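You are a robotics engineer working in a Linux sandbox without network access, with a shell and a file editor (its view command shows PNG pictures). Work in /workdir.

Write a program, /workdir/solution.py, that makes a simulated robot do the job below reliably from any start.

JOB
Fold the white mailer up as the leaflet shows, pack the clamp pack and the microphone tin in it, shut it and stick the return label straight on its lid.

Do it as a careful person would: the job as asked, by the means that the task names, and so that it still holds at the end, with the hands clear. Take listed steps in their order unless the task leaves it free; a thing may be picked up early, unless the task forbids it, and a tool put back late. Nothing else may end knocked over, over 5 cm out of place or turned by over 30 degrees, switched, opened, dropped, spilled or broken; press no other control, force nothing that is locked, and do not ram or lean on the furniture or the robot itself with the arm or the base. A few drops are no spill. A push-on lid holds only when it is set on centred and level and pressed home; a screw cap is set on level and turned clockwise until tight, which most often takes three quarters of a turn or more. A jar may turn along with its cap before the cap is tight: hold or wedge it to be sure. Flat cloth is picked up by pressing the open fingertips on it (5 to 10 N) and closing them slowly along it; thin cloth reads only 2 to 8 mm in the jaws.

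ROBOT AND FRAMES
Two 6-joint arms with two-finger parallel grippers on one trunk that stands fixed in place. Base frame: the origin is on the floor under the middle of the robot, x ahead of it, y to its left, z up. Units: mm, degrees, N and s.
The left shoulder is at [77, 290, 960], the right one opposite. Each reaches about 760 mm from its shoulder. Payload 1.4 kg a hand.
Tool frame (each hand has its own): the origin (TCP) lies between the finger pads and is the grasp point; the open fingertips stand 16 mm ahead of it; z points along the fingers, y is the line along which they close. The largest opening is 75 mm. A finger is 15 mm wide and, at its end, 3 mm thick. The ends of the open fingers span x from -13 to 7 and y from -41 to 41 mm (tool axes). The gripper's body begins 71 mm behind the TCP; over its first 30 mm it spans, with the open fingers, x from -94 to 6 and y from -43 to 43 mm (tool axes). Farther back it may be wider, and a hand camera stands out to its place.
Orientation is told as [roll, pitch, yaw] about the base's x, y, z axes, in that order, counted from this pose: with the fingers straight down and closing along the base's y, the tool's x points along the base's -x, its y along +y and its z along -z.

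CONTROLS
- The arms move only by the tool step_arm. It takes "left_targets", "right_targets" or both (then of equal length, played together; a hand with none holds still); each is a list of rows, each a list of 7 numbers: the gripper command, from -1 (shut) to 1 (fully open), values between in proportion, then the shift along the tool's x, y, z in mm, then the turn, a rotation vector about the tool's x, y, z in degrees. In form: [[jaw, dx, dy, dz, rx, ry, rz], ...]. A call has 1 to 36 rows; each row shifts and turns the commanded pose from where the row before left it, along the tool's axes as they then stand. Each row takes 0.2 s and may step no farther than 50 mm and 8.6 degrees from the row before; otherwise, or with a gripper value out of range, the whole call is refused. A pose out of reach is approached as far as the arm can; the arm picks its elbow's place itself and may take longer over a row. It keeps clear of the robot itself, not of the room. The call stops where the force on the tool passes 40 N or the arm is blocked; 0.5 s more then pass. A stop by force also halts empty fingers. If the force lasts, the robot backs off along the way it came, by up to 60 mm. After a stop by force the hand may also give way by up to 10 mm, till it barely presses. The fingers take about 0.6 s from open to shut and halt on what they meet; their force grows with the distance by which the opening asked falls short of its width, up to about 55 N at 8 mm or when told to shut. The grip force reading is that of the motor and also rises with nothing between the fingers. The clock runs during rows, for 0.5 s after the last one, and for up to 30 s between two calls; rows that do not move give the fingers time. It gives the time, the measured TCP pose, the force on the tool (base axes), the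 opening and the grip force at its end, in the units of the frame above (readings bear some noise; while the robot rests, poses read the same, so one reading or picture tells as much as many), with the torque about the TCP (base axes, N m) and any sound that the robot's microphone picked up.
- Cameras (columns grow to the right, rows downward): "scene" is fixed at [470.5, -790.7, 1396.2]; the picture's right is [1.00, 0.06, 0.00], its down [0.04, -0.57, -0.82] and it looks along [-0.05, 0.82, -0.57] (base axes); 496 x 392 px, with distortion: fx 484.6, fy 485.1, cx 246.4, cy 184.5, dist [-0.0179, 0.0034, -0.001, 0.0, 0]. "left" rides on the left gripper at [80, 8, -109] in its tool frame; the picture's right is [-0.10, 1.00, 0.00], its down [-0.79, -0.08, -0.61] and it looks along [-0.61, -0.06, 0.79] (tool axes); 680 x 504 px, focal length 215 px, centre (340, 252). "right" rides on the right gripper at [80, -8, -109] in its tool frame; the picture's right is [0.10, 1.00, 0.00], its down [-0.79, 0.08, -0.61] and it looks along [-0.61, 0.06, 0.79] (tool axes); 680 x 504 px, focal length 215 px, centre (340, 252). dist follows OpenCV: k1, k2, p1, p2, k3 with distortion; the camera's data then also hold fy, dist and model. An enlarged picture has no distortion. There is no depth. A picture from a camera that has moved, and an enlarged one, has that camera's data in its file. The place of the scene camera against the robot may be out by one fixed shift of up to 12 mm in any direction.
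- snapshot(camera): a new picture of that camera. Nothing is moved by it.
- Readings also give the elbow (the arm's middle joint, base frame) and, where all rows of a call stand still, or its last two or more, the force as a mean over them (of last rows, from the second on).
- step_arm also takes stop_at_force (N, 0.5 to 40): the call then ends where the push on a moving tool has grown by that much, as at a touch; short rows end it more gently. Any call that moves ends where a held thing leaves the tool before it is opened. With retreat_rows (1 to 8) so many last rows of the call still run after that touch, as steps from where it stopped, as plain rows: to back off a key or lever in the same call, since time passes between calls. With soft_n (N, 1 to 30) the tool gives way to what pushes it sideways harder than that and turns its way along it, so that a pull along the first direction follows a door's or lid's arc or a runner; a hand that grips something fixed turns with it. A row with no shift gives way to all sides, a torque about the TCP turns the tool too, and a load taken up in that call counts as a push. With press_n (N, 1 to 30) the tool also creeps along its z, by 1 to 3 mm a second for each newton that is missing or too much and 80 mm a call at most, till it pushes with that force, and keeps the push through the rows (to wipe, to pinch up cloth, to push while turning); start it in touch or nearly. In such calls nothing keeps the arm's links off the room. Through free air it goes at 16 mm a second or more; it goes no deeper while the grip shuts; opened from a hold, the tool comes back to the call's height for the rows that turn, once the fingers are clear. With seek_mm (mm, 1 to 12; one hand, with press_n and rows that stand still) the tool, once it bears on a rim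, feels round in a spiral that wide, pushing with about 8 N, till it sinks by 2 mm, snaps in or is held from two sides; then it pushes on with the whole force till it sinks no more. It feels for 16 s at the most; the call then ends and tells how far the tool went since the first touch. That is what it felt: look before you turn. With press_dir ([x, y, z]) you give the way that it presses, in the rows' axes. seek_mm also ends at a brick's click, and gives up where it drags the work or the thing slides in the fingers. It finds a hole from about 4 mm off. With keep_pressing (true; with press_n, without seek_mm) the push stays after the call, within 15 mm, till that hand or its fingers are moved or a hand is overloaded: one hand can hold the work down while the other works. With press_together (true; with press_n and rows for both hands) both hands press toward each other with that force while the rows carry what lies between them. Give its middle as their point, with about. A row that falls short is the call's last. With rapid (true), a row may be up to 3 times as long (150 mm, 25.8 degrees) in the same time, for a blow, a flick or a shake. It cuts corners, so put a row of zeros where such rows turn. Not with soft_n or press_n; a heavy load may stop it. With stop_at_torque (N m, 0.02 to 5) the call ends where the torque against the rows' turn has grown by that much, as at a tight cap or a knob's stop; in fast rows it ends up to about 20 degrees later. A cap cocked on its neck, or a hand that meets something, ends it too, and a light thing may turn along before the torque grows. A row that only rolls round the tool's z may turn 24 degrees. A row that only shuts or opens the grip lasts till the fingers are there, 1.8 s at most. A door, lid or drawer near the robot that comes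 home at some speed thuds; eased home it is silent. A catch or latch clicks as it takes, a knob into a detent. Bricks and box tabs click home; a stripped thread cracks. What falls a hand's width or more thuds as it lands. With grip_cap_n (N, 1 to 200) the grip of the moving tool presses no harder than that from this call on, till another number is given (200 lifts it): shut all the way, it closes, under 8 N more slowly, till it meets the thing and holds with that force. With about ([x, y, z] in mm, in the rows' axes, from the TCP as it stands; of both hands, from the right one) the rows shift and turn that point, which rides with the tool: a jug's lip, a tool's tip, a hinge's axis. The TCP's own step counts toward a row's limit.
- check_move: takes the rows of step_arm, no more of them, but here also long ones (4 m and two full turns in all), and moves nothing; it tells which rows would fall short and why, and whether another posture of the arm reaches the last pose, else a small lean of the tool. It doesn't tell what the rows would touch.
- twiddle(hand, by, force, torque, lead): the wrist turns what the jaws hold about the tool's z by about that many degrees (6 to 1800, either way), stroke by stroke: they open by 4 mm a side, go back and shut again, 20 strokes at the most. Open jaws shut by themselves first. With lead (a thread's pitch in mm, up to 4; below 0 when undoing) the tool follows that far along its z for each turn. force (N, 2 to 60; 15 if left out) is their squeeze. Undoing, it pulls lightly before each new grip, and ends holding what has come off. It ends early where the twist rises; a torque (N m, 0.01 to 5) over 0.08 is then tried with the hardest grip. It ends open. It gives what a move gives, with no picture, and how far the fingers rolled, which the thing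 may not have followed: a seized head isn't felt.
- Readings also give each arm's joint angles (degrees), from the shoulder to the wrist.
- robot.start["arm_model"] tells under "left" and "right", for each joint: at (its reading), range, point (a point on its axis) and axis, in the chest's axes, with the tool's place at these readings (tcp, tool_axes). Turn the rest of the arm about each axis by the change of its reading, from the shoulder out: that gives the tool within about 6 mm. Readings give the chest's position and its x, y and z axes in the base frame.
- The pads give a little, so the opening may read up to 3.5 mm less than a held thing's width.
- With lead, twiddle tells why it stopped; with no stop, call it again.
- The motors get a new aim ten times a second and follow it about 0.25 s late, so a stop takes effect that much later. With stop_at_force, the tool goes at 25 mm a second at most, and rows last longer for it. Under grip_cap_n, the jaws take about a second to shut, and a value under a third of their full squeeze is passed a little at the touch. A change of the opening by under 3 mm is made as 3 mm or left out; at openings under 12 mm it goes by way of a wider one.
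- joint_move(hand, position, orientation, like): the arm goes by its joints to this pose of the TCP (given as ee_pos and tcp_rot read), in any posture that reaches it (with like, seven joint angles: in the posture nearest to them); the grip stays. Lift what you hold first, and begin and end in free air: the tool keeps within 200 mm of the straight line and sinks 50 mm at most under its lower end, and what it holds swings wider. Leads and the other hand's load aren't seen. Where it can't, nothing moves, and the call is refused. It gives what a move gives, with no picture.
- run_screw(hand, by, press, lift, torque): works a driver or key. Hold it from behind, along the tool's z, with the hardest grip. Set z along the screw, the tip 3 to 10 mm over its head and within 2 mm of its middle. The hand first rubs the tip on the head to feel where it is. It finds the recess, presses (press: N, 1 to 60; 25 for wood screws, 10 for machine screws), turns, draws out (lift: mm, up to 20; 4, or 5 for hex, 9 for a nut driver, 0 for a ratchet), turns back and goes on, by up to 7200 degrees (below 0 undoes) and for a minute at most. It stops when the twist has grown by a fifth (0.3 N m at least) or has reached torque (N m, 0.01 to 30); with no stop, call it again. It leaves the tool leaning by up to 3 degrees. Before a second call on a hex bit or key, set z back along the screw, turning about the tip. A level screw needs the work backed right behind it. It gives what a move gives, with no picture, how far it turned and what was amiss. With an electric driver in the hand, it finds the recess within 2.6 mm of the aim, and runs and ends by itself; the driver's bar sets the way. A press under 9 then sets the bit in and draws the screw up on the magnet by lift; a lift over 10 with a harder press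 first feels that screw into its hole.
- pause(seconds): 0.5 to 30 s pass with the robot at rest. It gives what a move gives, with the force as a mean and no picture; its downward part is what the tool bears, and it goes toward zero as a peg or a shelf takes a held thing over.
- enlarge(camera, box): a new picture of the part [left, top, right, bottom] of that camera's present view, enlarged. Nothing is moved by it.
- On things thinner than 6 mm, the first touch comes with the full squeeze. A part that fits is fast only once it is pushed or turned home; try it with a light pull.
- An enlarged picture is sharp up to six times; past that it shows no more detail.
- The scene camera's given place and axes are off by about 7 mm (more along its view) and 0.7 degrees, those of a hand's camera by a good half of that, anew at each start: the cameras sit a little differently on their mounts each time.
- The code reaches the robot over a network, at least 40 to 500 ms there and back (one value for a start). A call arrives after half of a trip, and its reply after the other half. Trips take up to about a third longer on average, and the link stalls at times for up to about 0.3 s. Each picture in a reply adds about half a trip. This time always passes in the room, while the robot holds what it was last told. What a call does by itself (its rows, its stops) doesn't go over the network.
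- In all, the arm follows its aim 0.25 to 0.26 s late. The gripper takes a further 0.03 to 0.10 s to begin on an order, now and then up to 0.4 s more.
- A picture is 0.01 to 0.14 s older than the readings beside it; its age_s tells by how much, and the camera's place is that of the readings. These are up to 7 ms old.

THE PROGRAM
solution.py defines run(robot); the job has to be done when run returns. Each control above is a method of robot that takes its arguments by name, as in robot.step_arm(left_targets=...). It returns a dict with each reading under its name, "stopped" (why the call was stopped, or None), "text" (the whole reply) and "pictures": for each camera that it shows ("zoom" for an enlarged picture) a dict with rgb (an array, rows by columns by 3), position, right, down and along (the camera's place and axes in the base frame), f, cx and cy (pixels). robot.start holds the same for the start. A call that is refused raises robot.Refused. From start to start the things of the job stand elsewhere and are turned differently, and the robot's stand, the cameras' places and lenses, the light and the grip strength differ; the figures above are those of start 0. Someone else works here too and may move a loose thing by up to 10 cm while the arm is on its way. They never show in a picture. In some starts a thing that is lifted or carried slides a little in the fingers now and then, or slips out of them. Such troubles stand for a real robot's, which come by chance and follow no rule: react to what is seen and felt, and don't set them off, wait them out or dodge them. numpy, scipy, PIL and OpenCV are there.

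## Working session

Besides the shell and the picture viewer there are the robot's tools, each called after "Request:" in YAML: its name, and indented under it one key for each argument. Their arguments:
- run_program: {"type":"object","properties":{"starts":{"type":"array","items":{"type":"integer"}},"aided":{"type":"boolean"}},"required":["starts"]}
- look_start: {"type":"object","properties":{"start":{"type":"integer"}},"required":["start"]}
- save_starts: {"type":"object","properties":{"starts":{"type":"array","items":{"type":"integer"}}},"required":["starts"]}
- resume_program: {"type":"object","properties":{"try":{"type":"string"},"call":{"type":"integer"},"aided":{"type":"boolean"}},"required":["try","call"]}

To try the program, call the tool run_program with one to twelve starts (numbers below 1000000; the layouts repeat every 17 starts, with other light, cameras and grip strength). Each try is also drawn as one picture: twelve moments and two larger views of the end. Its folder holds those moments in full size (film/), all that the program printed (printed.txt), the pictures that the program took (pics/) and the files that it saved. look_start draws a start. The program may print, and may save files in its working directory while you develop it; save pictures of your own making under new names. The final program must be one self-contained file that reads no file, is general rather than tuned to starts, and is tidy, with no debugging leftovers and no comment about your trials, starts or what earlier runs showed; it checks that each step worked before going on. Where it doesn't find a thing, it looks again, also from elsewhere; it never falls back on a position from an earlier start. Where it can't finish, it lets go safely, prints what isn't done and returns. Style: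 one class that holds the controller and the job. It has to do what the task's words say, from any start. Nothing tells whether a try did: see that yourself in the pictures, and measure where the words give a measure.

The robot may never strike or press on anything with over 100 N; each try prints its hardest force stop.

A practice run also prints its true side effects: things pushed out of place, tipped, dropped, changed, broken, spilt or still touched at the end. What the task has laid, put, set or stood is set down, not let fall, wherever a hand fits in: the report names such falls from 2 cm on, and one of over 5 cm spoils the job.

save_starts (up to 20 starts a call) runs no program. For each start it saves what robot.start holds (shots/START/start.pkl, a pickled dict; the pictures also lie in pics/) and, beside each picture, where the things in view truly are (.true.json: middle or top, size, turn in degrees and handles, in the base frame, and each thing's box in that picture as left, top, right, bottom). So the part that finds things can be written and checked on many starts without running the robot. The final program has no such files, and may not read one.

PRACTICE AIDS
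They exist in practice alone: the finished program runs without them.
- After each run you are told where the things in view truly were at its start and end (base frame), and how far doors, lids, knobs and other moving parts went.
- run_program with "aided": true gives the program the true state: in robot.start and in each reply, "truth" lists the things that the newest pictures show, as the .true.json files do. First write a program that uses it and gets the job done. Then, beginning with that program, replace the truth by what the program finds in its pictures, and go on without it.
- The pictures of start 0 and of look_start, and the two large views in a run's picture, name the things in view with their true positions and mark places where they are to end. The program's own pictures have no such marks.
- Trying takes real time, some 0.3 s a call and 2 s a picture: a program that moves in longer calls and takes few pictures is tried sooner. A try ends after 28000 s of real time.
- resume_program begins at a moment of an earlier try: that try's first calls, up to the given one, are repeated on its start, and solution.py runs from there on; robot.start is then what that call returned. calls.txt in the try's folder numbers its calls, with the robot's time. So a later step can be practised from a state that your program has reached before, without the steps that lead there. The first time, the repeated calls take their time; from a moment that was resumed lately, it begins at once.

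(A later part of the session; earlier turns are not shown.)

```bash
cd /workdir; cat dev/fold.py
```

```text
    # ---------------------------------------------------------------- poses in the mailer's frame

    def pose(self, place, R, force=(0, 0, 0), lever=(0, 0, 0)):
        """A pose of the tips from a place and a force in the mailer's axes; the force acts `lever` away from them."""
        force = self.box_R @ np.array(force, float)
        return self.at(*place), R, np.r_[force, np.cross(self.box_R @ np.array(lever, float) / 1000, force)]

    def turned(self, R, w):
        return self.box_R @ turn(*w) @ self.box_R.T @ R

    def slanted(self, hand, outward, back, roll=0.0):
        """The hand leans to its own side and toward the front; its camera faces the front, or with roll 90 that side."""
        return self.box_R @ turn(-SIDE[hand] * outward) @ turn(y=-back) @ turn(z=-SIDE[hand] * roll) @ DOWN

    def roomy(self, near, far):
        """A lean toward the robot, which has to be the less the nearer to it the mailer lies."""
        return np.interp(self.box_p[0], [340, 375], [near, far])

    def aside(self, hand, *rolls):
        """Put the hand out of the way, turned to each of these rolls in turn; with no roll its camera overlooks the mailer."""
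        self.go(hand, *[self.pose((-10, SIDE[hand] * 210, 135), self.slanted(hand, 20, 5, roll)) for roll in rolls], step=40, rest=1)

    def outside(self, panel, spot, angles, behind=4.0):
        """Where a fingertip stands that touches the outside of a panel at a spot of the flat blank, and the way it pushes."""
        M, t = self.frame(panel, angles)
        return M @ np.r_[spot, CARD / 2 - behind] + t, M[:, 2]

    def stiffness(self, hand, way):
        """The force per millimetre with which the arm resists a push along this direction."""
        points, axes = self.chain(hand, self.joints(hand))[2:]
        levers = np.cross(axes, (self.tip(hand)[0] - points) / 1000) @ way
        return 1e-3 / (levers ** 2 / STIFFNESS).sum()

    def sweep(self, hand, path, stops, force, most=10.0):
        """Push a panel through these angles, the harder the more the fingertip lags; path(angle) is place, way, orientation."""
        for a, b in zip(stops, stops[1:] + stops[-1:] * 2):
            steps = [path(angle) for angle in np.linspace(a, b, int(abs(b - a) / 12) + 2)[1:]]
            self.go(hand, *[(*self.pose(place, R, force * way), *jaw) for place, way, R, *jaw in steps], step=15, rest=1)
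            way = self.box_R @ steps[-1][1]
            lag = (self.goal[hand][0] - self.tip(hand)[0]) @ way
            if b == stops[-1]: self.say('sweep %.0f %.1fN lag %.0f' % (b, force, lag), hand)  # dev
            if np.linalg.norm(self.goal[OTHER[hand]][0] - self.tip(OTHER[hand])[0]) > 22:
                raise RuntimeError('the mailer gave way instead of its crease')
            if b == stops[-1] and lag < 3:
                break
            force = np.clip(force + 0.9 * lag * self.stiffness(hand, way), 0, most)
        return force

    def hold(self, hand, u, v, R, force=18.0, jaw=0.0):
        """Press the mailer to the table with shut fingertips."""
        down = self.touch(hand, *self.pose((u, v, CARD), R, -force * UP))
        self.go(hand, self.pose((u, v, 100), R), down[0], jaw=jaw, rest=1)
        self.settle(hand, *down[0], within=3, tries=1)
        self.confirm(hand)
        self.go(hand, *down[1:])

    def lift(self, hand, height=100.0):
        p, R = self.tip(hand)[0], self.goal[hand][1]
        self.go(hand, (p, R), (np.r_[p[:2], TABLE + height], R))

    # ---------------------------------------------------------------- the flat blank

    def steer(self, target):
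        """Slide the flat blank to a place and square to the robot, caged between two fingertips in opposite corners."""
        yaw = turn_of(self.box_R)[2]
        route = self.route(target, np.clip(yaw, -60, 60))
        above, paths, ends = {}, {}, {}
        for h in HANDS:
            flip = SIDE[h] * np.array([1 if yaw > 0 else -1, 1, 0])
            places = [self.at(*(flip * c)) for c in ((72, 150, 0), (70, 140, 0), (68, 132, 0), (62, 131, 0))]
            places += [p + R @ (flip * [56, 130, 0]) for p, R in route]
            for roll, lean in product((0, -80 * SIDE[h]), (5, 12, -8, 20, -20, 28, 36, 44)):
                poses = [(p + [0, 0, 1], self.stance(h, p, lean, 0, roll), np.r_[3 * unit(p - last + [0, 0, -1e-3])[:2], -5])
                         for p, last in zip(places, places[:1] + places)]
                above[h] = [(poses[0][0] + [0, 0, z], poses[0][1]) for z in (90, 16)]
                if self.reaches(h, above[h] + poses + [(poses[-1][0] + [0, 0, 70], poses[-1][1])]):
                    break
            paths[h], ends[h] = self.touch(h, *poses[0]) + poses[1:], poses[-1]
        self.move(**above, jaw=dict.fromkeys(HANDS, 0), rest=1)
        for h in HANDS:
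            self.settle(h, *above[h][-1], within=2.5)
        self.confirm(*HANDS)
        self.move(**paths, rest=1)
        for _ in range(2):
            self.say('steered', *HANDS)
            lag = {h: (ends[h][0] - self.tip(h)[0]) * [1, 1, 0] for h in HANDS}
            if 4 < max(map(np.linalg.norm, lag.values())) < 45:
                self.move(**{h: [(self.goal[h][0] + lag[h], *ends[h][1:])] for h in HANDS}, step=8, rest=1)
        self.move(**{h: [(self.tip(h)[0] + [0, 0, z], self.goal[h][1]) for z in (0, 12, 70)] for h in HANDS}, rest=1)

    def prise(self, hand, edge, out, camera, tilt=42.0, land=(7.0, 0.0)):
        """Raise a panel that lies on the table: one finger bears on the card past the crease, the other lifts the edge."""
        edge, out, camera = np.r_[edge, 0.0], np.r_[out, 0.0], np.r_[camera, 0.0]
        axis = np.cross(out, UP)

        def on_toe(R, place, angle, force):
            lever = turn(*(angle * axis)) @ (out * OPEN / 2)
            return self.pose(place - lever, self.turned(R, angle * axis), force, lever)

        def on_heel(R, angle, width, press, share=0.9):
            lever = turn(*(angle * axis)) @ (-out * width / 2)
            return self.pose(edge - width * out + CARD * UP - lever, self.turned(R, angle * axis), -press * UP, share * lever)

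        start = edge + land[0] * out + land[1] * camera
        for lean in (0.03, 0.15, 0.25, 0.35):
            R = self.facing(-lean * camera - UP, camera)
            down = self.touch(hand, *on_toe(R, start, -8, -4 * UP))
            down += [on_toe(R, edge - 2 * out, a, -f * UP - out) for a, f in ((-8, 4), (-3, 6))]
            if self.reaches(hand, down + [on_heel(R, -2.3, OPEN, 20, 0.2), on_heel(R, tilt + 1, OPEN, 20), on_heel(R, tilt + 1, 60, 0)]):
                break
        self.go(hand, on_toe(R, start + 60 * UP, -8, 0 * UP), down[0], jaw=OPEN, rest=1, grip_cap_n=200)
        self.settle(hand, *down[0], within=1.5, tries=2)
        self.confirm(hand)
        press = min(30, 98 * self.stiffness(hand, UP))
        self.go(hand, *down[1:], on_heel(R, -2.3, OPEN, press, 0.2), step=5)
        self.go(hand, jaw=0, rest=2, grip_cap_n=0.43 * press)
        width = self.width(hand)
        self.say('pinch %.2f %.0fN %.0fN' % (lean, press, self.state[hand + '_grasp_force']), hand)
        self.go(hand, *[on_heel(R, a, width, press) for a in np.r_[4, np.linspace(11, tilt, 5)]], swing=8.3)
        self.say('tilt %.0fN' % self.state[hand + '_grasp_force'], hand)
        self.go(hand, on_heel(R, tilt, OPEN, 10), jaw=OPEN, grip_cap_n=200, rest=1)
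        p, tilted = on_heel(R, tilt, OPEN, 0)[:2]
        self.go(hand, (p, tilted), (p + 60 * UP, R))

    # ---------------------------------------------------------------- walls and ears

    def raise_front(self):
        self.aside('right', 45)
        self.hold('left', 22, 42, self.slanted('left', 39, 0, 90), 26)
        R = self.slanted('right', 27, self.roomy(0, 8), 85)

        def wall(angle):
            edge, way = self.outside('front', (-109, -45), {'front': angle}, 2)
            face = self.outside('front', (-51.4 - 43, -45), {'front': angle})[0]
            return (edge - [0, 0, 16], unit(way + [0.4, 0, 0]), R) if angle < 75 else (face, way, R)

        self.go('right', self.pose((-105, -50, 70), R), self.pose((-120, -46, 30), R), self.pose((-120, -46, 14), R), jaw=0, rest=1)
        self.go('right', self.pose((-114, -46, 5), R), self.pose(wall(22)[0], R, (1.5, 0, 0)), step=5)
        force = self.sweep('right', wall, [22, 50, 90, 115, 138], 4)
        for force in np.arange(force + 3, 28, 3.5):
            u, _, z = self.local(self.tip('right')[0])
            place, way, _ = wall(max(135, np.degrees(np.arctan2(z - 1.5, -51.4 - u)) + 9))
            self.go('right', self.pose(place, R, force * way), rest=2)
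            self.say('flat %d' % force, 'right')
        self.go('right', self.pose(place, R, force * way), rest=12)
        self.say('flat', 'right')
        self.go('right', *[self.pose(wall(a)[0], R) for a in np.linspace(145, 76, 6)], step=20)
        self.lift('right')
        self.lift('left')
        self.angle.update({'front': 95, 'left front ear': -42, 'right front ear': -42})

    def tilted(self, hand, place, R, press, back, tilt):
        """The pose of a hand that holds the mailer and has rolled it about the lower edge on that hand's side."""
        place = place + back * unit(UP - self.box_R.T @ R[:, 2])
        edge, roll = np.array([0, SIDE[hand] * 90.0, 0]), (-SIDE[hand] * tilt, 0, 0)
        return self.pose(edge + turn(*roll) @ (place - edge), self.turned(R, roll), -press * UP)

    def by_front(self, hand, angle, press=0.0, back=0.0, tilt=0.0, lean=24.0):
        """The pose of a hand that holds the front wall at this angle."""
        R = self.turned(self.slanted(hand, lean, 0, 90), (0, angle - 90, 0))
        place = self.outside('front', (-72 - lean / 3, SIDE[hand] * (57 - 0.38 * lean)), {'front': angle}, 0)[0]
        return self.tilted(hand, place, R, press, back, tilt)

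    def by_rim(self, hand, angle, press=0.0, back=0.0):
        """The pose of a hand that holds the front wall and keeps out of the way of the lid."""
        return self.by_front(hand, angle, press, back, lean=42)

    def by_ear(self, hand, angle, press=0.0, back=0.0, tilt=0.0, ear=88.0, lean=-38.0):
        """The pose of a hand that holds the back wall at this angle by its ear."""
        R = self.turned(self.slanted(hand, 90 - ear, lean), (0, -angle, 0))
        panel = hand + ' back ear'
        place = self.outside(panel, (81, SIDE[hand] * 104), {'back': angle, panel: ear}, 0)[0]
        return self.tilted(hand, place, R, press, back, tilt)

    def by_side(self, hand, angle=90.0, press=0.0, back=0.0, tilt=0.0):
        """The pose of a hand that holds the double wall on its side."""
        R = self.slanted(hand, 0, 48)
        return self.tilted(hand, np.array([2, SIDE[hand] * 80, 33]), R, press, back, tilt)

    def grip(self, hand, by, angle, jaw=40.0):
        """Take hold of a panel; by(hand, angle) is the pose for it."""
        way = [by(hand, angle, back=back) for back in (80, 45)]
        self.go(hand, *(way if self.track(hand, way, 40, 8) else way[1:]), jaw=jaw, rest=1)
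        self.settle(hand, *by(hand, angle, back=45)[:2], within=3, tries=1)
        if not self.grips:
            self.confirm(hand)
        self.go(hand, by(hand, angle), step=15, rest=1)
        self.clamp(hand, by)

    def clamp(self, hand, by):
        self.go(hand, jaw=0, rest=2)
        self.grips[hand] = by
        self.say('gripped', hand)
        if self.width(hand) < 1:
            raise RuntimeError('the fingers missed the card')

    def carry(self, hand, angle, target):
        """Slide the mailer, which this hand holds, to a place and square to the robot."""
        place = self.local(self.tip(hand)[0])
        self.box_p, self.box_R = target, np.eye(3)
        p, R = self.at(*place), self.grips[hand](hand, angle)[1]
        self.go(hand, (p, R), step=10, rest=1)
        self.settle(hand, p, R, within=4)
        self.box_p = self.box_p + (self.tip(hand)[0] - p) * [1, 1, 0]
        self.say('carried', hand)

    def release(self, hand, angle=90.0):
        by = self.grips.pop(hand)
        self.go(hand, by(hand, angle), jaw=30, rest=2)
        self.go(hand, by(hand, angle, back=45), by(hand, angle, back=80))

    def fold_ear(self, hand, end, top=180):
        side, panel = SIDE[hand], '%s %s ear' % (hand, end)
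        start = self.angle[panel]
        stances = {'front': ([12, 25, 36, 36, 32], [self.roomy(9, 18), self.roomy(9, 14), 8, -5, -18], [95, 85, 35, 0, 0]),
                   'back': ([42, 42, 42, 36, 25], [3, 3, 3, 6, 10], [0, 0, 0, 0, 0])}[end]

        def ear(angle, behind=5.0):
            R = self.slanted(hand, *[np.interp(angle, [-40, 0, 60, 110, 160], a) for a in stances])
            return *self.outside(panel, (80 if end == 'back' else -73, side * 116), {**self.angle, panel: angle}, behind), R

        p, _, R = ear(start, 16)
        away = -self.box_R.T @ R[:, 2]
        self.go(hand, self.pose(p + 40 * away + 65 * UP, R), self.pose(p + 40 * away + 15 * UP, R), self.pose(p, R), jaw=0)
        self.sweep(hand, ear, [start] + [a for a in (10, 60, 120, 160) if a > start + 25] + [top], 1.5, 4)
        p, way, R = ear(top)
        away = -self.box_R.T @ R[:, 2]
        self.go(hand, self.pose(p, R), self.pose(p - 12 * way, R), self.pose(p - 15 * way + 75 * away, R))
        self.angle[panel] = 92

    def crease_ear(self, hand, holder):
        """Bend a back ear up, which the holder offers by tilting the mailer."""
        def astride(lean, v, z, jaw):
            return *self.pose((80, SIDE[hand] * v, z), self.slanted(hand, lean, 10)), jaw

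        by_ear = partial(self.by_ear, lean=10)
        self.go(holder, self.by_front(holder, 90, 1, tilt=18), rest=1)
        self.go(hand, astride(45, 160, 130, OPEN), astride(50, 138, 84, OPEN), rest=1)
        self.go(hand, astride(50, 118, 60, OPEN), astride(50, 96, 54, OPEN), step=12)
        self.go(hand, astride(45, 98, 56, 0), step=1, rest=3)
        self.say('pinched', hand)
        self.move(**{holder: [self.by_front(holder, 90, 3)], hand: [by_ear(hand, 0, ear=70)]}, step=10, swing=4, rest=1)
        self.go(hand, by_ear(hand, 0, 1, ear=102), rest=1)
        self.say('bent', hand)
        self.go(hand, by_ear(hand, 0, ear=75), by_ear(hand, 0, ear=55))
        self.go(hand, by_ear(hand, 0, ear=55), jaw=30, rest=1)
        self.go(hand, by_ear(hand, 0, back=70, ear=55))
        self.angle[hand + ' back ear'] = 52

    def lift_back(self, hand):
        """Raise the back wall by an ear; from flat the wrist needs two grips for it."""
        start = self.angle['back']
        if start < 18:
            by_ear = partial(self.by_ear, lean=-8)
            self.grip(hand, by_ear, start, 36)
            self.go(hand, *[by_ear(hand, a, 3, ear=90) for a in np.linspace(start, 60, 8)], rest=1)
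            self.say('lifted', hand)
            start = 27
            self.go(hand, *[by_ear(hand, a, ear=90) for a in np.linspace(52, start, 4)])
            self.go(hand, jaw=30, rest=2)
            self.go(hand, self.by_ear(hand, start), rest=1)
            self.clamp(hand, self.by_ear)
        else:
            self.grip(hand, self.by_ear, start, 36)
        self.go(hand, *[self.by_ear(hand, a, 3) for a in np.linspace(start, 85, 8)], rest=1)
        self.angle['back'] = 85
        self.say('swung', hand)

    def roll_side(self, hand, tilt):
        """Raise a side wall from below, while the other hand tilts the mailer, and roll its inner wall over the ears."""
        side, holder = SIDE[hand], OTHER[hand]
        by = self.grips[holder]

        def fingers(v, z, lean, jaw, force=(0, 0), finger=1, u=-9):
            """One fingertip (1: the inner, -1: the outer) stands at v and z."""
            place = np.array([u, side * v, z]) + finger * (turn(-side * lean) @ [0, side, 0]) * jaw / 2
            R = self.turned(self.slanted(hand, lean, np.interp(v, [105, 170], [30, 15])), (0, 0, 1.2 * side * min(lean, 0)))
            return *self.pose(place, R, (0, side * force[0], force[1])), jaw

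        def flap(outer, top, lean, jaw, force):
            p, way = self.outside(hand + ' inner', (0, side * 186), {hand + ' outer': outer, hand + ' top': top}, 3)
            return fingers(side * p[1], p[2], lean, jaw, force * way[1:] * [side, 1], u=-16)

        def astride(top, inner, reach, low, force):
            """The outer fingertip leans on the outer wall, `low` above the table; the other bears on the inner wall."""
            angles = {hand + ' outer': 90, hand + ' top': top, hand + ' inner': inner}
            p = self.outside(hand + ' inner', (0, side * (147.1 + reach)), angles, 1.5)[0]
            across, up = 85 - side * p[1], p[2] - low
            return fingers(85, low, np.degrees(np.arctan2(up, across)), np.hypot(across, up), force, -1)

        end = 295 * np.array([np.cos(np.radians(tilt - 2)), np.sin(np.radians(tilt - 2))]) - [90, 0]
        self.go(holder, by(holder, 85, 4, tilt=tilt), rest=1)
        self.say('tilted', holder)
        under = [fingers(end[0] + v, end[1] + z, 50, 0, u=-16) for v, z in ((34, 40), (22, -26), (-18, -34))]
        self.go(hand, *under, step=20)
        self.say('under', hand)
        self.move(**{holder: [by(holder, 85, 7)], hand: [fingers(*((175, 28) if tilt < 15 else (140, 56)), 50, 0, (-0.5, 0.5), u=-16)]},
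                  step=8, swing=4, rest=1)
        self.say('down', hand)
        self.go(hand, fingers(132, 62, 50, 0, (-1, 1), u=-16), fingers(104, 90, 52, 0, (-1, 1), u=-16), flap(88, 20, 55, 10, 1.5), step=15)
        self.go(holder, by(holder, 92, 7))
        self.angle.update({'back': 90, hand + ' outer': 88, hand + ' top': 20, hand + ' inner': 15})
        self.say('a', hand)
        self.see([self.view(hand)])
        self.go(hand, flap(90, 35, 58, 60, 2.5), astride(35, 18, 38, 34, (-4, -2)), step=10, rest=1)
        self.say('b', hand)
        self.go(hand, astride(60, 25, 28, 37, (-3, -4)), astride(85, 20, 18, 40, (-2, -6)), swing=3, rest=2)
        self.say('d', hand)
        self.go(hand, astride(90, 40, 30, 33, (-2, -3)), fingers(88, 25, -8, 33, (-1, -1), -1), swing=4, rest=1)
        self.say('f', hand)
        self.go(hand, fingers(88, 24, -8, 24, (-1, 0), -1), fingers(88, 24, -7, 14, (-1, 0), -1), fingers(86, 24, -2, 10, (0, 0), -1),
                swing=1, rest=2)
        self.say('i', hand)
        self.go(hand, fingers(85, 24, 3, 10, (0, -8), -1), swing=3, rest=2)
        self.say('j', hand)
        self.angle.update({hand + ' outer': 90, hand + ' top': 84, hand + ' inner': 96})

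    def squeeze(self, hand):
        """Squeeze a double wall till its tab stands over the slot."""
        self.go(hand, self.pose((-9, SIDE[hand] * 80, 24), self.slanted(hand, 1, 30)), jaw=0, rest=4, grip_cap_n=22)
        self.say('squeezed', hand)
        self.go(hand, jaw=30, rest=2, grip_cap_n=200)
        self.say('open', hand)

    def press_home(self, hand):
        """Press on the top of a double wall, so that its tab goes home in the slot."""
        side, R = SIDE[hand], self.slanted(hand, 52, 25)
        self.go(hand, self.pose((-9, side * 68, 95), R), jaw=0, rest=1)
        self.go(hand, *self.touch(hand, *self.pose((-9, side * 66, 60), R, (0, 0, -12))), jaw=0, rest=3)
        self.say('pressed', hand)
        self.lift(hand, 110)

    # ---------------------------------------------------------------- the lid

    def by_wing(self, hand, angle, press=0.0, back=0.0):
        """The pose of a hand that holds a wing of the upright lid at this angle."""
        R = self.turned(self.slanted(hand, 52, 0, 90), (0, 0, SIDE[hand] * angle))
        place = self.outside(hand + ' wing', (163, SIDE[hand] * 92), {'back': 90, hand + ' wing': angle}, 0)[0]
        return self.tilted(hand, place, R, press, back, 0)

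    def by_flap(self, hand, angle, press=0.0, back=0.0):
        """The pose of a hand that holds the tuck flap of the upright lid at this angle; the lid leans back as it bends."""
        lid = -0.14 * angle
        R = self.turned(self.slanted(hand, 30, 0, 90), (0, -angle - lid, 0))
        place = self.outside('flap', (225, SIDE[hand] * 46), {'back': 90, 'lid': lid, 'flap': angle}, 0)[0]
        return self.tilted(hand, place, R, press, back, 0)

    def crease(self, hand, by, angle):
        """Take a flat panel between the fingers, bend it to this angle and let it spring back."""
        self.grip(hand, by, 0, 50)
        self.go(hand, *[by(hand, a) for a in np.linspace(0, angle, 10)], rest=1)
        self.say('bent', hand)
        self.go(hand, *[by(hand, a) for a in np.linspace(angle - 10, angle / 2, 4)])
        self.release(hand, angle / 2)

    def fold_wing(self, hand):
        """Push a creased wing round with the front finger, the other being behind the lid, and pinch it flat."""
        side = SIDE[hand]

        def finger(u, v, jaw, force=0.0):
            return *self.pose((u + jaw / 2, side * v, 110), self.slanted(hand, np.interp(v, [50, 100], [64, 52]), 0, 90), (0, -side * force, 0)), jaw

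        p, R = finger(26, 120, 44)[:2]
        self.go(hand, (p + self.box_R @ [-5, side * 25, 35], R), finger(26, 120, 44), jaw=44, rest=1)
        self.settle(hand, p, R, within=2.5, tries=2)
        self.go(hand, finger(24, 85, 44, 0.5), finger(23, 65, 42, 2.5), finger(26, 45, 34, 2.5), step=12, rest=1)
        self.say('pushed', hand)
        self.go(hand, finger(38, 36, 20, 1), finger(48, 34, 0), step=4, rest=3)
        self.say('flat', hand)
        self.go(hand, finger(30, 42, 30), finger(28, 70, 34), finger(28, 120, 34), step=15)
        self.go(hand, (p + self.box_R @ [0, side * 40, 45], R))
        self.angle[hand + ' wing'] = 91

    def corner(self, hand, lid, flap, press, spare=0.0):
        """The pose and opening with one fingertip on the tuck flap and the other `spare` behind the lid."""
        angles, lean, v = {'back': 90, 'lid': lid, 'flap': flap}, np.interp(lid, [0, 20, 70], [-4, 0, 38]), SIDE[hand] * 24
        p = self.outside('flap', (208.5 + 34, v), angles, 1.5)[0]
        on_lid, normal = self.outside('lid', (160, v), angles, 1.5)
        across = turn(y=-lean) @ [1, 0, 0]
        jaw = (on_lid - p) @ normal / (across @ normal) + spare
        return *self.pose(p + across * jaw / 2, self.turned(self.slanted(hand, 26, 0, 90), (0, -lean, 0)), -press * UP), jaw

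    def fold_flap(self, hand):
        """Push the creased flap down till it makes a sharp corner with the lid, and hold that corner."""
        lid, flap = self.angle['lid'], self.angle['flap']
        p, R, _, jaw = self.corner(hand, lid, flap + 8, 0, 18)
        self.go(hand, (p + self.box_R @ [-26, 0, 42], R, [], jaw), (p + 25 * UP, R), rest=1)
        self.settle(hand, p + 25 * UP, R, within=2, tries=2)
        self.go(hand, *[self.corner(hand, lid, a, a / 28, 15) for a in np.linspace(flap + 8, 100, 4)], step=10, rest=1)
        self.settle(hand, *self.goal[hand][:2], within=4, tries=1)
        self.say('down', hand)
        self.go(hand, self.corner(hand, lid + 2, FLAP_BEND, 4), step=5, rest=1)
        self.settle(hand, *self.goal[hand][:2], within=3, tries=2)
        self.say('corner', hand)
        self.angle['flap'] = FLAP_BEND

    def lead_in(self, hand, other):
        """Lower the lid by that corner, watching that the flap stays bent enough to pass inside the front wall."""
        bend, lid = FLAP_BEND, self.angle['lid']
        for _ in range(12):
            self.see([self.view(other)], 'lid', 'flap')
            self.say('lid %d %d' % (lid, bend), hand)
            if self.angle['lid'] > 66 and self.angle['flap'] > 96:
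                return
            if self.angle['flap'] < 85:
                break
            bend = np.clip(bend + 0.8 * (FLAP_BEND - self.angle['flap']) * (self.angle['flap'] < FLAP_BEND - 5), FLAP_BEND, 150)
            if self.angle['flap'] < 110:
                stops = [min(lid, 42)]
            else:
                stops = np.linspace(lid, min(lid + 18, 78), 4)[1:]
            self.go(hand, *[self.corner(hand, a, bend, np.interp(a, [20, 45, 70], [4, 2.6, 2])) for a in stops], step=8, rest=2)
            lid = self.angle['lid'] = stops[-1]
        raise RuntimeError('the flap does not go into the mailer')

    def press_lid(self, hand, other):
        """Take the lid over from the other hand and press it home."""
        R = self.slanted(hand, 30, 8)

        def on_lid(angle):
            return self.outside('lid', (108.6 + 50, SIDE[hand] * 42), {'back': 90, 'lid': angle}, 2)[0]

        place = on_lid(self.angle['lid'])
        self.go(hand, self.pose(place + [0, SIDE[hand] * 20, 60], R), *self.touch(hand, *self.pose(place, R, -4 * UP)), jaw=0, rest=1)
        self.say('taken', hand)
        p, R1 = self.tip(other)[0], self.goal[other][1]
        self.go(other, (p - 15 * R1[:, 2], R1, [], 45), (p - 60 * R1[:, 2] + 20 * UP, R1), step=10)
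        self.say('out', other)
        for press in (6, 10, 15):
            self.go(hand, self.pose(on_lid(90), R, -press * UP), step=5, rest=2)
            self.say('press', hand)
        self.lift(hand, 120)
        self.angle.update({'lid': 90, 'flap': 88})
```

```bash
cd /workdir; cat dev/see.py dev/fit.py dev/things.py dev/devtools.py dev/all.py mk.py
```

```text
    # ---------------------------------------------------------------- the table from above

    def tones(self, picture):
        """The picture's colours as shares of the card's, and where it shows card and where wood."""
        rgb = cv2.GaussianBlur(picture['rgb'].astype(np.float32), (0, 0), 0.8) / self.white[picture['camera']]
        coolness = (rgb[..., 2] + 0.02) / (rgb[..., 0] + 0.02)
        return rgb, (rgb.min(2) > 0.5) & (coolness > 0.75), coolness < 0.55

    def from_above(self, picture, image, height=0.0):
        """What an image of this picture's size shows of each cell of the map, at a height above the table."""
        return np.nan_to_num(self.sample(image.astype(np.float32), self.project(picture, MAP + height * UP)))

    @staticmethod
    def stencil(outline, size):
        """How much of each cell of a square lies inside an outline about its middle."""
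        cells = np.zeros((8 * size + 4, 8 * size + 4), np.float32)
        cv2.fillPoly(cells, [np.round(4 * (outline[:, ::-1] + size) + 1.5).astype(np.int32)], 1)
        return cv2.resize(cells, None, fx=0.25, fy=0.25, interpolation=cv2.INTER_AREA)

    def find_blank(self, pictures):
        """Find the flat blank anywhere on the table; returns how well it matches, 1 being a perfect match."""
        votes = seen = 0
        for picture in pictures:
            _, card, wood = self.tones(picture)
            votes, seen = votes + self.from_above(picture, 1.0 * card - wood), seen + self.from_above(picture, card | wood)
        size, best = 100, -1.0
        votes = np.pad(votes / np.maximum(seen, 1), size)
        for yaw in range(-180, 180, 3):
            inside = self.stencil(OUTLINE @ turn(z=yaw)[:2, :2].T / CELL, size)
            around = cv2.dilate(inside, np.ones((21, 21), np.uint8)) - inside
            match = cv2.matchTemplate(votes, np.float32(inside / inside.sum() - around / around.sum()) / 2, cv2.TM_CCORR)
            if match.max() > best:
                best, self.box_p, self.box_R = match.max(), MAP[np.unravel_index(match.argmax(), match.shape)], turn(z=yaw)
        return best

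    def survey(self, pictures):
        """Map how far each spot of the table is from its edges and from other things than the flat blank."""
        blank = OUTLINE @ self.box_R[:2, :2].T + self.box_p[:2] - MAP[0, 0, :2]
        free = cv2.fillPoly(np.zeros(MAP.shape[:2], np.uint8), [np.int32(blank[:, ::-1] / CELL)], 1)
        free |= sum(self.from_above(picture, self.tones(picture)[2]) for picture in pictures) > 0.5
        free = cv2.morphologyEx(free, cv2.MORPH_CLOSE, np.ones((3, 3), np.uint8))
        _, parts, sizes, _ = cv2.connectedComponentsWithStats(1 - free)
        free[sizes[parts, cv2.CC_STAT_AREA] < 150] = 1
        _, parts, sizes, _ = cv2.connectedComponentsWithStats(cv2.morphologyEx(free, cv2.MORPH_OPEN, np.ones((9, 9), np.uint8)))
        free = parts == 1 + sizes[1:, cv2.CC_STAT_AREA].argmax()
        self.room = CELL * (distance_transform_edt(free) - distance_transform_edt(~free))

    def room_at(self, spots):
        cells = np.clip(np.round((spots - MAP[0, 0, :2]) / CELL).astype(int), 0, np.array(self.room.shape) - 1)
        return self.room[cells[..., 0], cells[..., 1]]

    def place_for(self, x, y, back=261, left=206, right=206, hand=()):
        """The place nearest to (x, y) with room for the blank, as far as it extends to each side, and for a hand at these spots."""
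        shifts = np.stack(np.meshgrid(np.arange(342 - x, 70, CELL), np.arange(-75, 76, CELL)), -1).reshape(-1, 1, 2)
        rim = self.rim_points(np.clip(OUTLINE, [-52, -right], [back, left]))[0]
        worth = np.minimum(self.room_at(shifts + rim + [x, y]).min(1), 15)
        if hand:
            worth += 0.6 * np.minimum(self.room_at(shifts + np.array(hand) + [x, y]).min(1), 10)
        best = (worth - 0.15 * np.linalg.norm(shifts[:, 0] * [1.5, 1], axis=1)).argmax()
        return np.r_[shifts[best, 0] + [x, y], TABLE]

    def route(self, target, swing):
        """Places and turns of the blank on the way to a target that keeps it clearest of other things."""
        yaw, rim = turn_of(self.box_R)[2], self.rim_points(OUTLINE)[0]
        s = np.linspace(0, 1, int(max(np.linalg.norm(target - self.box_p) / 8, abs(swing) / 3)) + 2)[:, None]
        routes = [[(self.box_p + [x, y, 0] * (target - self.box_p), turn(z=yaw - w * swing)) for x, y, w in s + s * (1 - s) * haste]
                  for haste in product((0, 1, -1), repeat=3)]
        return min(routes, key=lambda route: sum(np.maximum(8 - self.room_at(p[:2] + rim @ R[:2, :2].T), 0).max() ** 2 for p, R in route))

    def locate_blank(self):
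        """Find the flat blank from the parked hands, or else from farther out."""
        for x in (0, 120):
            for h in HANDS:
                p, R = self.park(h)
                self.go(h, (p + [x, 0, 0], turn(y=-x / 6) @ R), jaw=0, step=40, rest=1)
            match = self.find_blank([self.look(camera) for camera in (*HANDS, 'scene')])
            self.log('blank', match, self.box_p, turn_of(self.box_R)[2])
            if match > 0.45:
                return self.see([self.view(h) for h in HANDS]) if self.views else None
        raise RuntimeError('the blank is not to be seen')

    # ---------------------------------------------------------------- the mailer as it is folded

    def hangs_on(self, panel, other):
        return panel is not None and (panel == other or self.hangs_on(PANELS[panel][0], other))

    def frame(self, panel, angles):
        """The turn and shift that take a panel of the flat blank to its place at these crease angles."""
        parent, crease, out, _ = PANELS[panel]
        if parent is None:
            return np.eye(3), np.zeros(3)
        R, t = self.frame(parent, angles)
        M, c = turn(*(angles.get(panel, 0) * np.cross(np.r_[out, 0], UP))), np.r_[crease, CARD / 2]
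        return R @ M, t + R @ (c - M @ c)

    def blank_edges(self):
        """Points on the panels' edges: place, outward normal, panel, and the panel whose crease it is (0 for a cut edge)."""
        rows = []
        for k, (name, panel) in enumerate(PANELS.items()):
            for p, n in zip(*self.rim_points(np.array(panel[3]), 5)):
                creases = [j for j, (other, (parent, at, out, _)) in enumerate(PANELS.items())
                           if name in (other, parent) and abs(n @ out) > 0.9 and abs((p - at) @ out) < 2]
                rows.append((np.r_[p, CARD / 2], np.r_[n, 0], k, creases[0] if creases else 0))
        return [np.array(column) for column in zip(*rows)]

    def frames(self, angles):
        """The turns and shifts that take the panels of the flat blank to their places in the room."""
        turns, shifts = zip(*[self.frame(panel, angles) for panel in PANELS])
        return self.box_R @ np.array(turns), np.array(shifts) @ self.box_R.T + self.box_p

    def edges(self, picture, angles):
        """The edges of the faces that a picture should show: places, directions across them, weights and panels."""
        flat, normal, panel, crease = self.rim
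        turns, shifts = self.frames(angles)
        bend = np.radians([angles[name] for name in PANELS])[crease]
        P, out = np.einsum('nij,nj->ni', turns[panel], flat) + shifts[panel], np.einsum('nij,nj->ni', turns[panel], normal)
        face, ray = turns[panel, :, 2], P - picture['p']
        ray /= np.linalg.norm(ray, axis=1)[:, None]
        shown = ((crease == 0) | (np.abs(bend) > 0.5)) & (ray @ picture['R'][:, 2] > 0.2)
        for k, (M, t, (_, _, _, outline)) in enumerate(zip(turns, shifts, PANELS.values())):
            eye, Q = (picture['p'] - t) @ M - CARD / 2 * UP, (P - 2 * out - t) @ M - CARD / 2 * UP
            pierced = Q[:, :2] + (eye[:2] - Q[:, :2]) * (Q[:, 2:] / (Q[:, 2:] - eye[2]))
            sides = (np.roll(outline, -1, 0) - outline) @ [[0, -1], [1, 0]]
            shown &= ~((Q[:, 2] * np.sign(eye[2]) < -0.3) & (pierced @ sides.T < (sides * outline).sum(1)).all(1))
        toward = -np.sign((face * ray).sum(1))[:, None] * CARD / 2
        P = P + toward * (face - out * np.tan(np.clip(bend, -1.6, 1.6) / 2)[:, None])
        across = np.cross(np.cross(face, out), ray)
        weight = np.linalg.norm(across, axis=1) + 1e-9
        across *= (np.sign((across * out).sum(1)) / weight)[:, None]
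        weight *= np.minimum(np.abs((face * ray).sum(1)) / 0.3, 1)
        return P[shown], across[shown], weight[shown], panel[shown]

    def contrast(self, picture, P, across, reach):
        """How much each edge point looks like an edge of card at each offset across it, and whether it is in sight."""
        offsets = np.arange(-reach - 1.5, reach + 1.51, 0.5)
        strip = self.sample(picture['tones'], self.project(picture, P[:, None] + offsets[:, None] * across[:, None]))
        level, card, dark = np.moveaxis(np.nan_to_num(strip), 2, 0)
        step = np.abs(np.nan_to_num(strip[:, 1:-5, 0] - strip[:, 5:-1, 0]))
        middle = len(offsets) // 2
        sight = np.isfinite(strip[:, middle, 0]) * (1 - dark[:, middle - 4])
        return offsets[3:-3], step / (step + 0.15) * card[:, :-6] * (1 - dark[:, 6:]), sight

    def agreement(self, pictures, angles, ignored=()):
        """The sum of the evidence for the edges that the pictures should show, and the number of those."""
        total = count = 0
        for picture in pictures:
            P, across, weight, panel = self.edges(picture, angles)
            if len(P):
                _, edge, sight = self.contrast(picture, P, across, 1.5)
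                weight = weight * sight * ~np.isin(panel, ignored)
                total, count = total + weight @ (edge.max(1) - 0.35), count + weight.sum()
        return total, count

    def refine(self, pictures, reaches, loose, ignored):
        """Fit the mailer's place and creases, and the cameras' poses within their play, to the edges in the pictures."""
        names = list(PANELS)
        doubt = np.r_[30, 30, 15, [20 if name in loose else 3 for name in names], ([1] * 3 + [0.25] * 3) * len(pictures)]
        moved = np.zeros(len(doubt))
        for reach in reaches:
            turns, shifts = self.frames(self.angle)
            rows, misses, weights = [np.zeros((0, len(doubt)))], [[]], [[]]
            for i, picture in enumerate(pictures):
                P, across, weight, panel = self.edges(picture, self.angle)
                if not len(P):
                    continue
                offsets, edge, _ = self.contrast(picture, P, across, reach)
                peak = (edge >= np.roll(edge, 1, 1)) & (edge >= np.roll(edge, -1, 1)) & (np.abs(offsets) < reach)
                edge = edge * peak * np.exp(-0.5 * (offsets / reach) ** 2)
                J = np.zeros((len(P), len(doubt)))
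                J[:, :2], J[:, 2] = across[:, :2], np.radians(np.cross(P - self.box_p, across)[:, 2])
                for k, (_, crease, out, _) in enumerate(PANELS.values()):
                    moment = np.cross(P - turns[k] @ np.r_[crease, CARD / 2] - shifts[k], across)
                    J[:, 3 + k] = np.radians(moment @ turns[k] @ np.cross(np.r_[out, 0], UP)) * self.carries[k, panel]
                J[:, 3 + len(names) + 6 * i:][:, :6] = -np.c_[across, np.radians(np.cross(P - picture['p'], across))]
                rows.append(J)
                misses.append(offsets[edge.argmax(1)])
                weights.append(weight * np.maximum(edge.max(1) - 0.2, 0) * ~np.isin(panel, ignored))
            J, miss, weight, step = np.vstack(rows), np.concatenate(misses), np.concatenate(weights), 0 * moved
            for scale in (reach, reach / 2, reach / 4, reach / 4):
                w = weight / (1 + ((miss - J @ step) / scale) ** 2) / max(1, reach / 2) ** 2
                step = np.linalg.solve(J.T @ (J * w[:, None]) + np.diag(doubt ** -2), J.T @ (w * miss) - moved / doubt ** 2)
            moved += step
            self.box_p, self.box_R = self.box_p + np.r_[step[:2], 0], turn(z=step[2]) @ self.box_R
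            self.angle = {name: self.angle[name] + d for name, d in zip(names, step[3:])}
            for picture, d in zip(pictures, step[3 + len(names):].reshape(-1, 6)):
                picture['p'], picture['R'] = picture['p'] + d[:3], turn(*d[3:]) @ picture['R']

    def fit(self, pictures, doubtful):
        """Fit the mailer to the pictures, trying all angles of the doubtful panels; returns how well it fits."""
        def beyond(panels):
            return np.flatnonzero(self.carries[[list(PANELS).index(panel) for panel in panels]].any(0))

        known = self.angle
        self.refine(pictures, (20, 14, 10, 6, 4, 3), (), beyond(doubtful))
        for i, panel in enumerate(doubtful):
            self.angle[panel] = max(range(-60 if 'ear' in panel else -15, 142 if panel == 'flap' else 109, 3),
                                    key=lambda a: self.agreement(pictures, {**self.angle, panel: a}, beyond(doubtful[i + 1:]))[0])
        self.refine(pictures, (5, 3, 2, 2), doubtful, ())
        total, count = self.agreement(pictures, self.angle)
        self.angle = {**known, **{panel: self.angle[panel] for panel in ('front', 'back', *doubtful)}}
        return total / max(count, 30)

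    def search(self, pictures):
        """Poses all round the mailer's last one that put its edges between card and wood, the best first."""
        shifts = np.stack(np.meshgrid(np.arange(-130, 131, 10), np.arange(-130, 131, 10), 0), -1).reshape(-1, 1, 3)
        views = [(picture, np.float32(self.tones(picture)[2]), *self.edges(picture, self.angle)) for picture in pictures]
        found = []
        for yaw in range(-48, 49, 6):
            score = np.zeros(len(shifts))
            for (picture, wood, P, across, weight, _), (offset, worth) in product(views, ((-6, -2), (6, 1))):
                if len(P):
                    places = (P + offset * across - self.box_p) @ turn(z=yaw).T + self.box_p + shifts
                    score += worth * np.nan_to_num(self.sample(wood, self.project(picture, places)), nan=0.5) @ weight
            found.append((score.max(), self.box_p + shifts[score.argmax(), 0], turn(z=yaw) @ self.box_R))
        return [pose[1:] for pose in sorted(found, key=lambda pose: -pose[0])[:4]]

    def look_at(self, hand, points, margin):
        """A picture that is enlarged to these points and a margin round them, as far as they are in view."""
        view = dict(self.lens[hand])
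        view['p'], view['R'] = self.camera(hand)
        size = view['size']
        uv = np.clip(self.project(view, np.vstack([points + margin * way for way in np.r_[np.eye(3), -np.eye(3)]])), 0, size)
        half = size / 2 * np.clip((np.ptp(uv, axis=0) / size).max(), 0.2, 1)
        middle = np.clip((uv.min(0) + uv.max(0)) / 2, half, size - half)
        return self.look(hand, np.r_[middle - half, middle + half])

    def view(self, hand, margin=20.0):
        """A picture of the mailer, with its brightness and how much each pixel looks like card and like a gripper."""
        corners = [np.c_[panel[3], np.zeros(len(panel[3]))] @ R.T + t for panel, R, t in zip(PANELS.values(), *self.frames(self.angle))]
        picture = self.look_at(hand, np.vstack(corners), margin)
        rgb = self.tones(picture)[0]
        cool, bright = np.clip(((rgb[..., 2] + 0.02) / (rgb[..., 0] + 0.02) - 0.55) / 0.2, 0, 1), np.clip((rgb[..., 0] - 0.2) / 0.08, 0, 1)
        picture['tones'] = np.dstack([np.log(rgb[..., 2] + 0.1), cool * bright, cv2.erode(cool * (1 - bright), np.ones((5, 5)))])
        return picture

    def see(self, pictures, *doubtful):
        """Take the mailer's place and the angles of the doubtful panels from these views, or else from wider ones."""
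        known = self.box_p, self.box_R, self.angle

        def trial(views, box_p, box_R):
            self.box_p, self.box_R, self.angle = box_p, box_R, known[2]
            outcome = self.fit([dict(view) for view in views], doubtful), self.box_p, self.box_R, self.angle
            self.box_p, self.box_R, self.angle = known
            return outcome

        best = trial(pictures, *known[:2])
        if best[0] < 0.2:
            self.log('   poor fit %.2f' % best[0])
            wide = [self.view(h, 150) for h in HANDS if any(picture['camera'] == h for picture in pictures)]
            best = max([best] + [trial(wide, *pose) for pose in self.search(wide)], key=lambda outcome: outcome[0])
        self.quality = best[0]  # dev
        if best[0] < 0.12:
            raise RuntimeError('the mailer does not look as it should')
        self.box_p, self.box_R, self.angle = best[1:]

    def confirm(self, *hands):
        """Make sure, just before the mailer is touched, that it still lies where it was seen."""
        p, R = self.box_p, self.box_R
        self.see([self.view(h) for h in hands])
        if np.linalg.norm(self.box_p - p) > 10 or abs(turn_of(R.T @ self.box_R)[2]) > 5:
            raise RuntimeError('the mailer has been moved')

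    # ---------------------------------------------------------------- the things and the label

    def match(self, picture, name, origin, extent, cell, yaws, axes=np.eye(3)):
        """Find a thing's outline on a plane, within `extent` of its origin; returns the score, the middle and the turn."""
        outline, tint = THINGS[name]
        size = int((np.linalg.norm(outline, axis=1).max() + 10) / cell)
        steps = cell * np.arange(-size - extent // cell, size + extent // cell + 1)
        grid = origin + steps[:, None, None] * axes[:, 0] + steps[:, None] * axes[:, 1]
        rgb = self.sample(self.tones(picture)[0], self.project(picture, grid))

        def directions(image):
            along, across = np.gradient(cv2.GaussianBlur(image, (0, 0), 0.8), axis=(0, 1))
            return (along + 1j * across) ** 2

        slope = directions(np.log(rgb + 0.1))
        slope = slope.sum(2) / (np.abs(slope).sum(2) + 0.003)
        features = np.nan_to_num(np.dstack([slope.real, slope.imag, np.clip(rgb @ tint, 0, 1)])).astype(np.float32)
        best = (-1.0, origin, 0.0)
        for yaw in yaws:
            inside = self.stencil(outline @ turn(z=yaw)[:2, :2].T / cell, size)
            around = cv2.dilate(inside, np.ones((2 * int(4 / cell) + 1,) * 2)) - inside
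            rim = directions(inside) / np.abs(directions(inside)).sum()
            pattern = np.dstack([rim.real, rim.imag, inside / inside.sum() - 0.7 * around / around.sum()]).astype(np.float32)
            scores = cv2.matchTemplate(features, pattern, cv2.TM_CCORR) / 2
            if scores.max() > best[0]:
                best = scores.max(), grid[size:, size:][np.unravel_index(scores.argmax(), scores.shape)], yaw
        return best

    def find(self, hand, name, top):
        """Look for a thing from above, from one place after another; returns the middle of its top, its turn and the picture."""
        for x, y, lean in ((400, 310, 20), (490, 310, 32), (310, 330, 8), (430, 420, 22), (420, 235, 26)):
            self.go(hand, (np.array([x, SIDE[hand] * y, top + 135]), turn(y=-lean) @ DOWN), jaw=0, rest=1)
            picture = self.look(hand)
            score, p, yaw = self.match(picture, name, np.array([440, SIDE[hand] * 260, top]), 290, 2, range(0, 180, 4))
            self.log('   find', name, '%.2f' % score, p, yaw)
            if score > 0.6:
                return p, yaw, picture
        raise RuntimeError('the %s is not to be seen' % name)

    def refind(self, hand, name, p, yaw):
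        """The place of a thing, and by how much its turn was misjudged, from a hand that is about to take it."""
        score, near, turned = self.match(self.look_at(hand, p, 75), name, p, 20, 1, yaw + np.arange(-10, 11))
        self.log('   refind', '%.2f' % score, near - p, turned - yaw)
        if score < 0.5 or np.linalg.norm(near - p) > 15:
            raise RuntimeError('the %s has been moved' % name)
        return near, turned - yaw

    def find_label(self, hand):
        """The middle of the label and its turn, counted along it toward the feeder, which is cooler in colour than the table."""
        p, yaw, picture = self.find(hand, 'return label', LABEL_TOP)
        patch = np.stack(np.meshgrid(np.linspace(65, 95, 5), np.linspace(-40, 40, 9), 0), -1)[:, :, 0]

        def warmth(angle):
            rgb = np.nan_to_num(self.sample(self.tones(picture)[0], self.project(picture, p + patch @ turn(z=angle).T)))
            return np.mean((rgb[..., 0] - rgb[..., 2]) / (rgb[..., 0] + rgb[..., 2] + 0.05))

        self.log('   warmth', warmth(yaw), warmth(yaw - 180))
        return p, min((yaw, yaw - 180), key=warmth)

    def is_packed(self, name, pictures):
        score, p, _ = max((self.match(picture, name, self.at(0, 0, 20), 60, 1.5, range(0, 180, 6)) for picture in pictures),
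                          key=lambda found: found[0])
        self.log('   packed', name, '%.2f' % score, self.local(p))
        return score > 0.42 and (np.abs(self.local(p)[:2]) < (35, 60)).all()

import pickle, base64, zlib, time
np.set_printoptions(precision=1, suppress=True, linewidth=200)
SHORT={'front':'F','back':'B','lid':'lid','flap':'flap','left front ear':'LFe','right front ear':'RFe','left back ear':'LBe','right back ear':'RBe','left outer':'Lo','right outer':'Ro','left top':'Lt','right top':'Rt','left inner':'Li','right inner':'Ri','left wing':'Lw','right wing':'Rw'}
HIST=[]; SEES=[]; MATCHES=[]; SNAP={}; PICS=[]; LINES=[]
def plain(k): return k.replace('white mailer ','').replace(' wall top',' top').replace(' wall','').replace('tuck ','').replace('lid wing','wing')
class Dev(MailerJob):
    quality=0
    def __init__(s, robot):
        s.ncall=0; s.tag=''; s.known={}
        class W:
            def __getattr__(w, n):
                a=getattr(robot,n)
                if n in ('start','Refused'): return a
                def f(**k):
                    s.ncall+=1; r=a(**k)
                    if r.get('truth') is not None: s.truth=r['truth']
                    for line in r['text'].split('\n'):
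                        if n!='check_move' and any(x in line for x in ('sound','heard','click','stopped','reach','thud')): s.log('   !',s.ncall,line[:130])
                    return r
                return f
        st=dict(robot.start)
        if 'arm_model' not in st or 'left' not in st.get('pictures',{}) or st['time']>0:
            s.robot=W(); s.state=st; s.truth=st.get('truth'); return
        super().__init__(W()); s.truth=st.get('truth')
    def log(s,*a): LINES.append(' '.join(str(x) for x in a))
    def on_look(s, camera, picture, reply):
        pic={k:v for k,v in picture.items() if k!='rgb'}; pic['jpg']=cv2.imencode('.jpg',picture['rgb'][...,::-1],[cv2.IMWRITE_JPEG_QUALITY,96,cv2.IMWRITE_JPEG_SAMPLING_FACTOR,cv2.IMWRITE_JPEG_SAMPLING_FACTOR_444])[1]
        import sys as _s; f=_s._getframe(); names=[]
        while f: names.append(f.f_code.co_name); f=f.f_back
        s.tag=' '.join([n for n in names if n not in ('on_look','look','look_at','view','<listcomp>','<genexpr>')][:2][::-1])
        PICS.append(dict(tag=s.tag,call=s.ncall,cam=camera,pic=pic,truth=reply.get('truth'),box=(s.box_p,s.box_R),tips={h:s.tip(h) for h in HANDS},jaw={h:s.state[h+'_grip_width'] for h in HANDS},q={h:s.joints(h) for h in HANDS},ang=dict(s.angle),gauge=getattr(s,'gauge',None),grips=list(s.grips)))
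    def move(s,*a,**k):
        try: super().move(*a,**k)
        finally:
            s.snap(); HIST.append(dict(call=s.ncall,r=None,cmd=dict(s.command),goal=dict(s.goal),state={k:v for k,v in s.state.items() if k not in ('pictures','truth')}))
    def T(s): return {plain(t['name']):t for t in s.truth or []}
    def ang(s):
        T=s.T(); o=' '.join(f"{v}={T[k]['now']:.0f}" for k,v in SHORT.items() if k in T and abs(T[k]['now'])>0.6)
        if 'white mailer' in T: c,y,t=s.true_box(); c=s.local(c); o+=f" |box {c[0]:.0f},{c[1]:.0f},{c[2]:.0f} y{(y-turn_of(s.box_R)[2]+90)%180-90:.0f} t{t}"
        return o
    def say(s, tag, *hands):
        o=f'{s.ncall:3d} {tag}'
        for h in hands:
            f=lambda a,d=0:','.join(f'{x:.{d}f}' for x in a); t=s.local(s.tip(h)[0])
            o+=f" {h[0].upper()}({f(t)}) d({f(s.local(s.goal[h][0])-t)}) r({f(s.box_R.T@turn_of(s.goal[h][1]@s.tip(h)[1].T))}) F({f(s.box_R.T@s.force(h))}) w{s.state[h+'_grip_width']:.0f}"
        if tag[0]=='>': o+=f' @{s.box_p[0]:.0f},{s.box_p[1]:.0f},{turn_of(s.box_R)[2]:.0f}'
        s.log(o,s.ang()); s.snap()
    def zoom(s, P, half, cam='scene'): return s.look_at(cam,P,half) if cam!='scene' else s.look('scene')
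    def gauged(s,p): g=getattr(s,'gauge',(0,A(0,0,0))); return turn(z=g[0])@np.array(p,float)+g[1]
    def true_box(s):
        m=s.T()['white mailer']; return s.gauged(m['centre']),m['yaw']+90+getattr(s,'gauge',(0,))[0],m['tilt']
    def calibrate(s):
        super().calibrate(); T={}
        for p in PICS[-3:]: T.update({t['name']:t for t in p['truth'] or []})
        if 'white mailer' in T:
            m=T['white mailer']; d=(turn_of(s.box_R)[2]-m['yaw']-90+90)%180-90; s.gauge=(d,np.r_[(s.box_p-turn(z=d)@np.array(m['centre']))[:2],0]); s.log('gauge %.1f'%d,s.box_p[:2]-m['centre'][:2])
        s.roomz=zlib.compress(np.clip(s.room,-99,99).astype(np.int8).tobytes()); s.snap()
    def gather(s,n):
        T={}
        for p in PICS[-n:]: T.update({plain(t['name']):t for t in p['truth'] or []})
        s.truth=list(T.values()) or s.truth
    def see(s,pictures,*doubtful):
        n=len(pictures); SEES.append(dict(pics=list(range(len(PICS)-n,len(PICS))),doubt=doubtful,box=(s.box_p,s.box_R),ang=dict(s.angle))); s.gather(n); p0=s.box_p
        try: super().see(pictures,*doubtful)
        finally:
            T=s.T(); e=''
            if 'white mailer' in T: c,y,t=s.true_box(); c=s.local(c); e=f"err {c[0]:.0f},{c[1]:.0f},{(y-turn_of(s.box_R)[2]+90)%180-90:.0f}"
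            s.log(f"{s.ncall:3d}   see q{s.quality:.2f} moved {np.linalg.norm(s.box_p-p0):.0f} {e}",' '.join(f"{SHORT[k]}={s.angle[k]:.0f}"+(f"/{T[k]['now']:.0f}" if k in T else '') for k in doubtful)); s.snap()
    def match(s,picture,name,*a):
        r=super().match(picture,name,*a); k=[i for i,p in enumerate(PICS) if p['pic']['p'] is picture['p']]
        MATCHES.append((k[-1] if k else None,name,a,r)); t=k and {t['name']:t for t in PICS[k[-1]]['truth'] or []}.get(name)
        if t: s.log(f"{s.ncall:3d}   match {name} {r[0]:.2f} err",s.box_R.T@(r[1]-s.gauged(t['centre'])),'true yaw %.0f tilt %.0f'%(t['yaw']+s.gauge[0]-turn_of(s.box_R)[2],t['tilt']))
        return r
    def force(s,h): return np.array(s.state[h+'_ft_force'])
    def snap(s):
        d={k:v for k,v in s.__dict__.items() if k not in ('robot','state','truth','views','room','roomz','rim','carries')}
        d['grips']={h:getattr(b,'__name__','by_ear') for h,b in s.grips.items()}
        d['state']={k:v for k,v in s.state.items() if k not in ('pictures','truth','arm_model')}
        SNAP[s.ncall]=(zlib.compress(pickle.dumps(d)),getattr(s,'roomz',None))
    def restore(s,mark):
        d,s.roomz=mark; s.__dict__.update(pickle.loads(zlib.decompress(d))); s.views=[]; s.rim=s.blank_edges(); s.carries=np.array([[s.hangs_on(b,a) for b in PANELS] for a in PANELS])
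        s.grips={h:getattr(s,b) for h,b in s.grips.items()}
        if s.roomz: s.room=np.frombuffer(zlib.decompress(s.roomz),np.int8).reshape(MAP.shape[:2]).astype(float)
def run(robot):
    s=Dev(robot)
    try:
        if MARK: s.restore(pickle.loads(base64.b64decode(MARK)))
        experiment(s)
    except Exception as e:
        import traceback; s.log('ERR',e,[f'{f.name}:{f.lineno}' for f in traceback.extract_tb(e.__traceback__)][2:])
    finally:
        pickle.dump((PICS,s.white,SEES,MATCHES),open('log.pkl','wb')); pickle.dump(SNAP,open('snap.pkl','wb')); pickle.dump((HIST,s.arm),open('hist.pkl','wb')); open('lines.txt','w').write('\n'.join(LINES)+'\n')
def sd(a): return np.sin(np.radians(a))
def cd(a): return np.cos(np.radians(a))
A=lambda *a: np.array(a,float)
def experiment(s):
    s.work()
import sys,base64,glob,pickle
# mk.py exp.py [run:call]
src=''.join(open('/workdir/dev/'+f).read() for f in ('core.py','see.py','fit.py','things.py','fold.py','job.py','devtools.py'))
mark=b''
if len(sys.argv)>2:
    r,c=sys.argv[2].split(':'); d=sorted(glob.glob('/workdir/runs/'+r) or glob.glob('/workdir/runs/'+r+'*'))[-1]; S=pickle.load(open(d+'/snap.pkl','rb')); mark=pickle.dumps(S[int(c)])
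src+=f'\nMARK={base64.b64encode(mark).decode()!r}\n'+open(sys.argv[1]).read()
compile(src,'solution.py','exec'); open('/workdir/solution.py','w').write(src)
```

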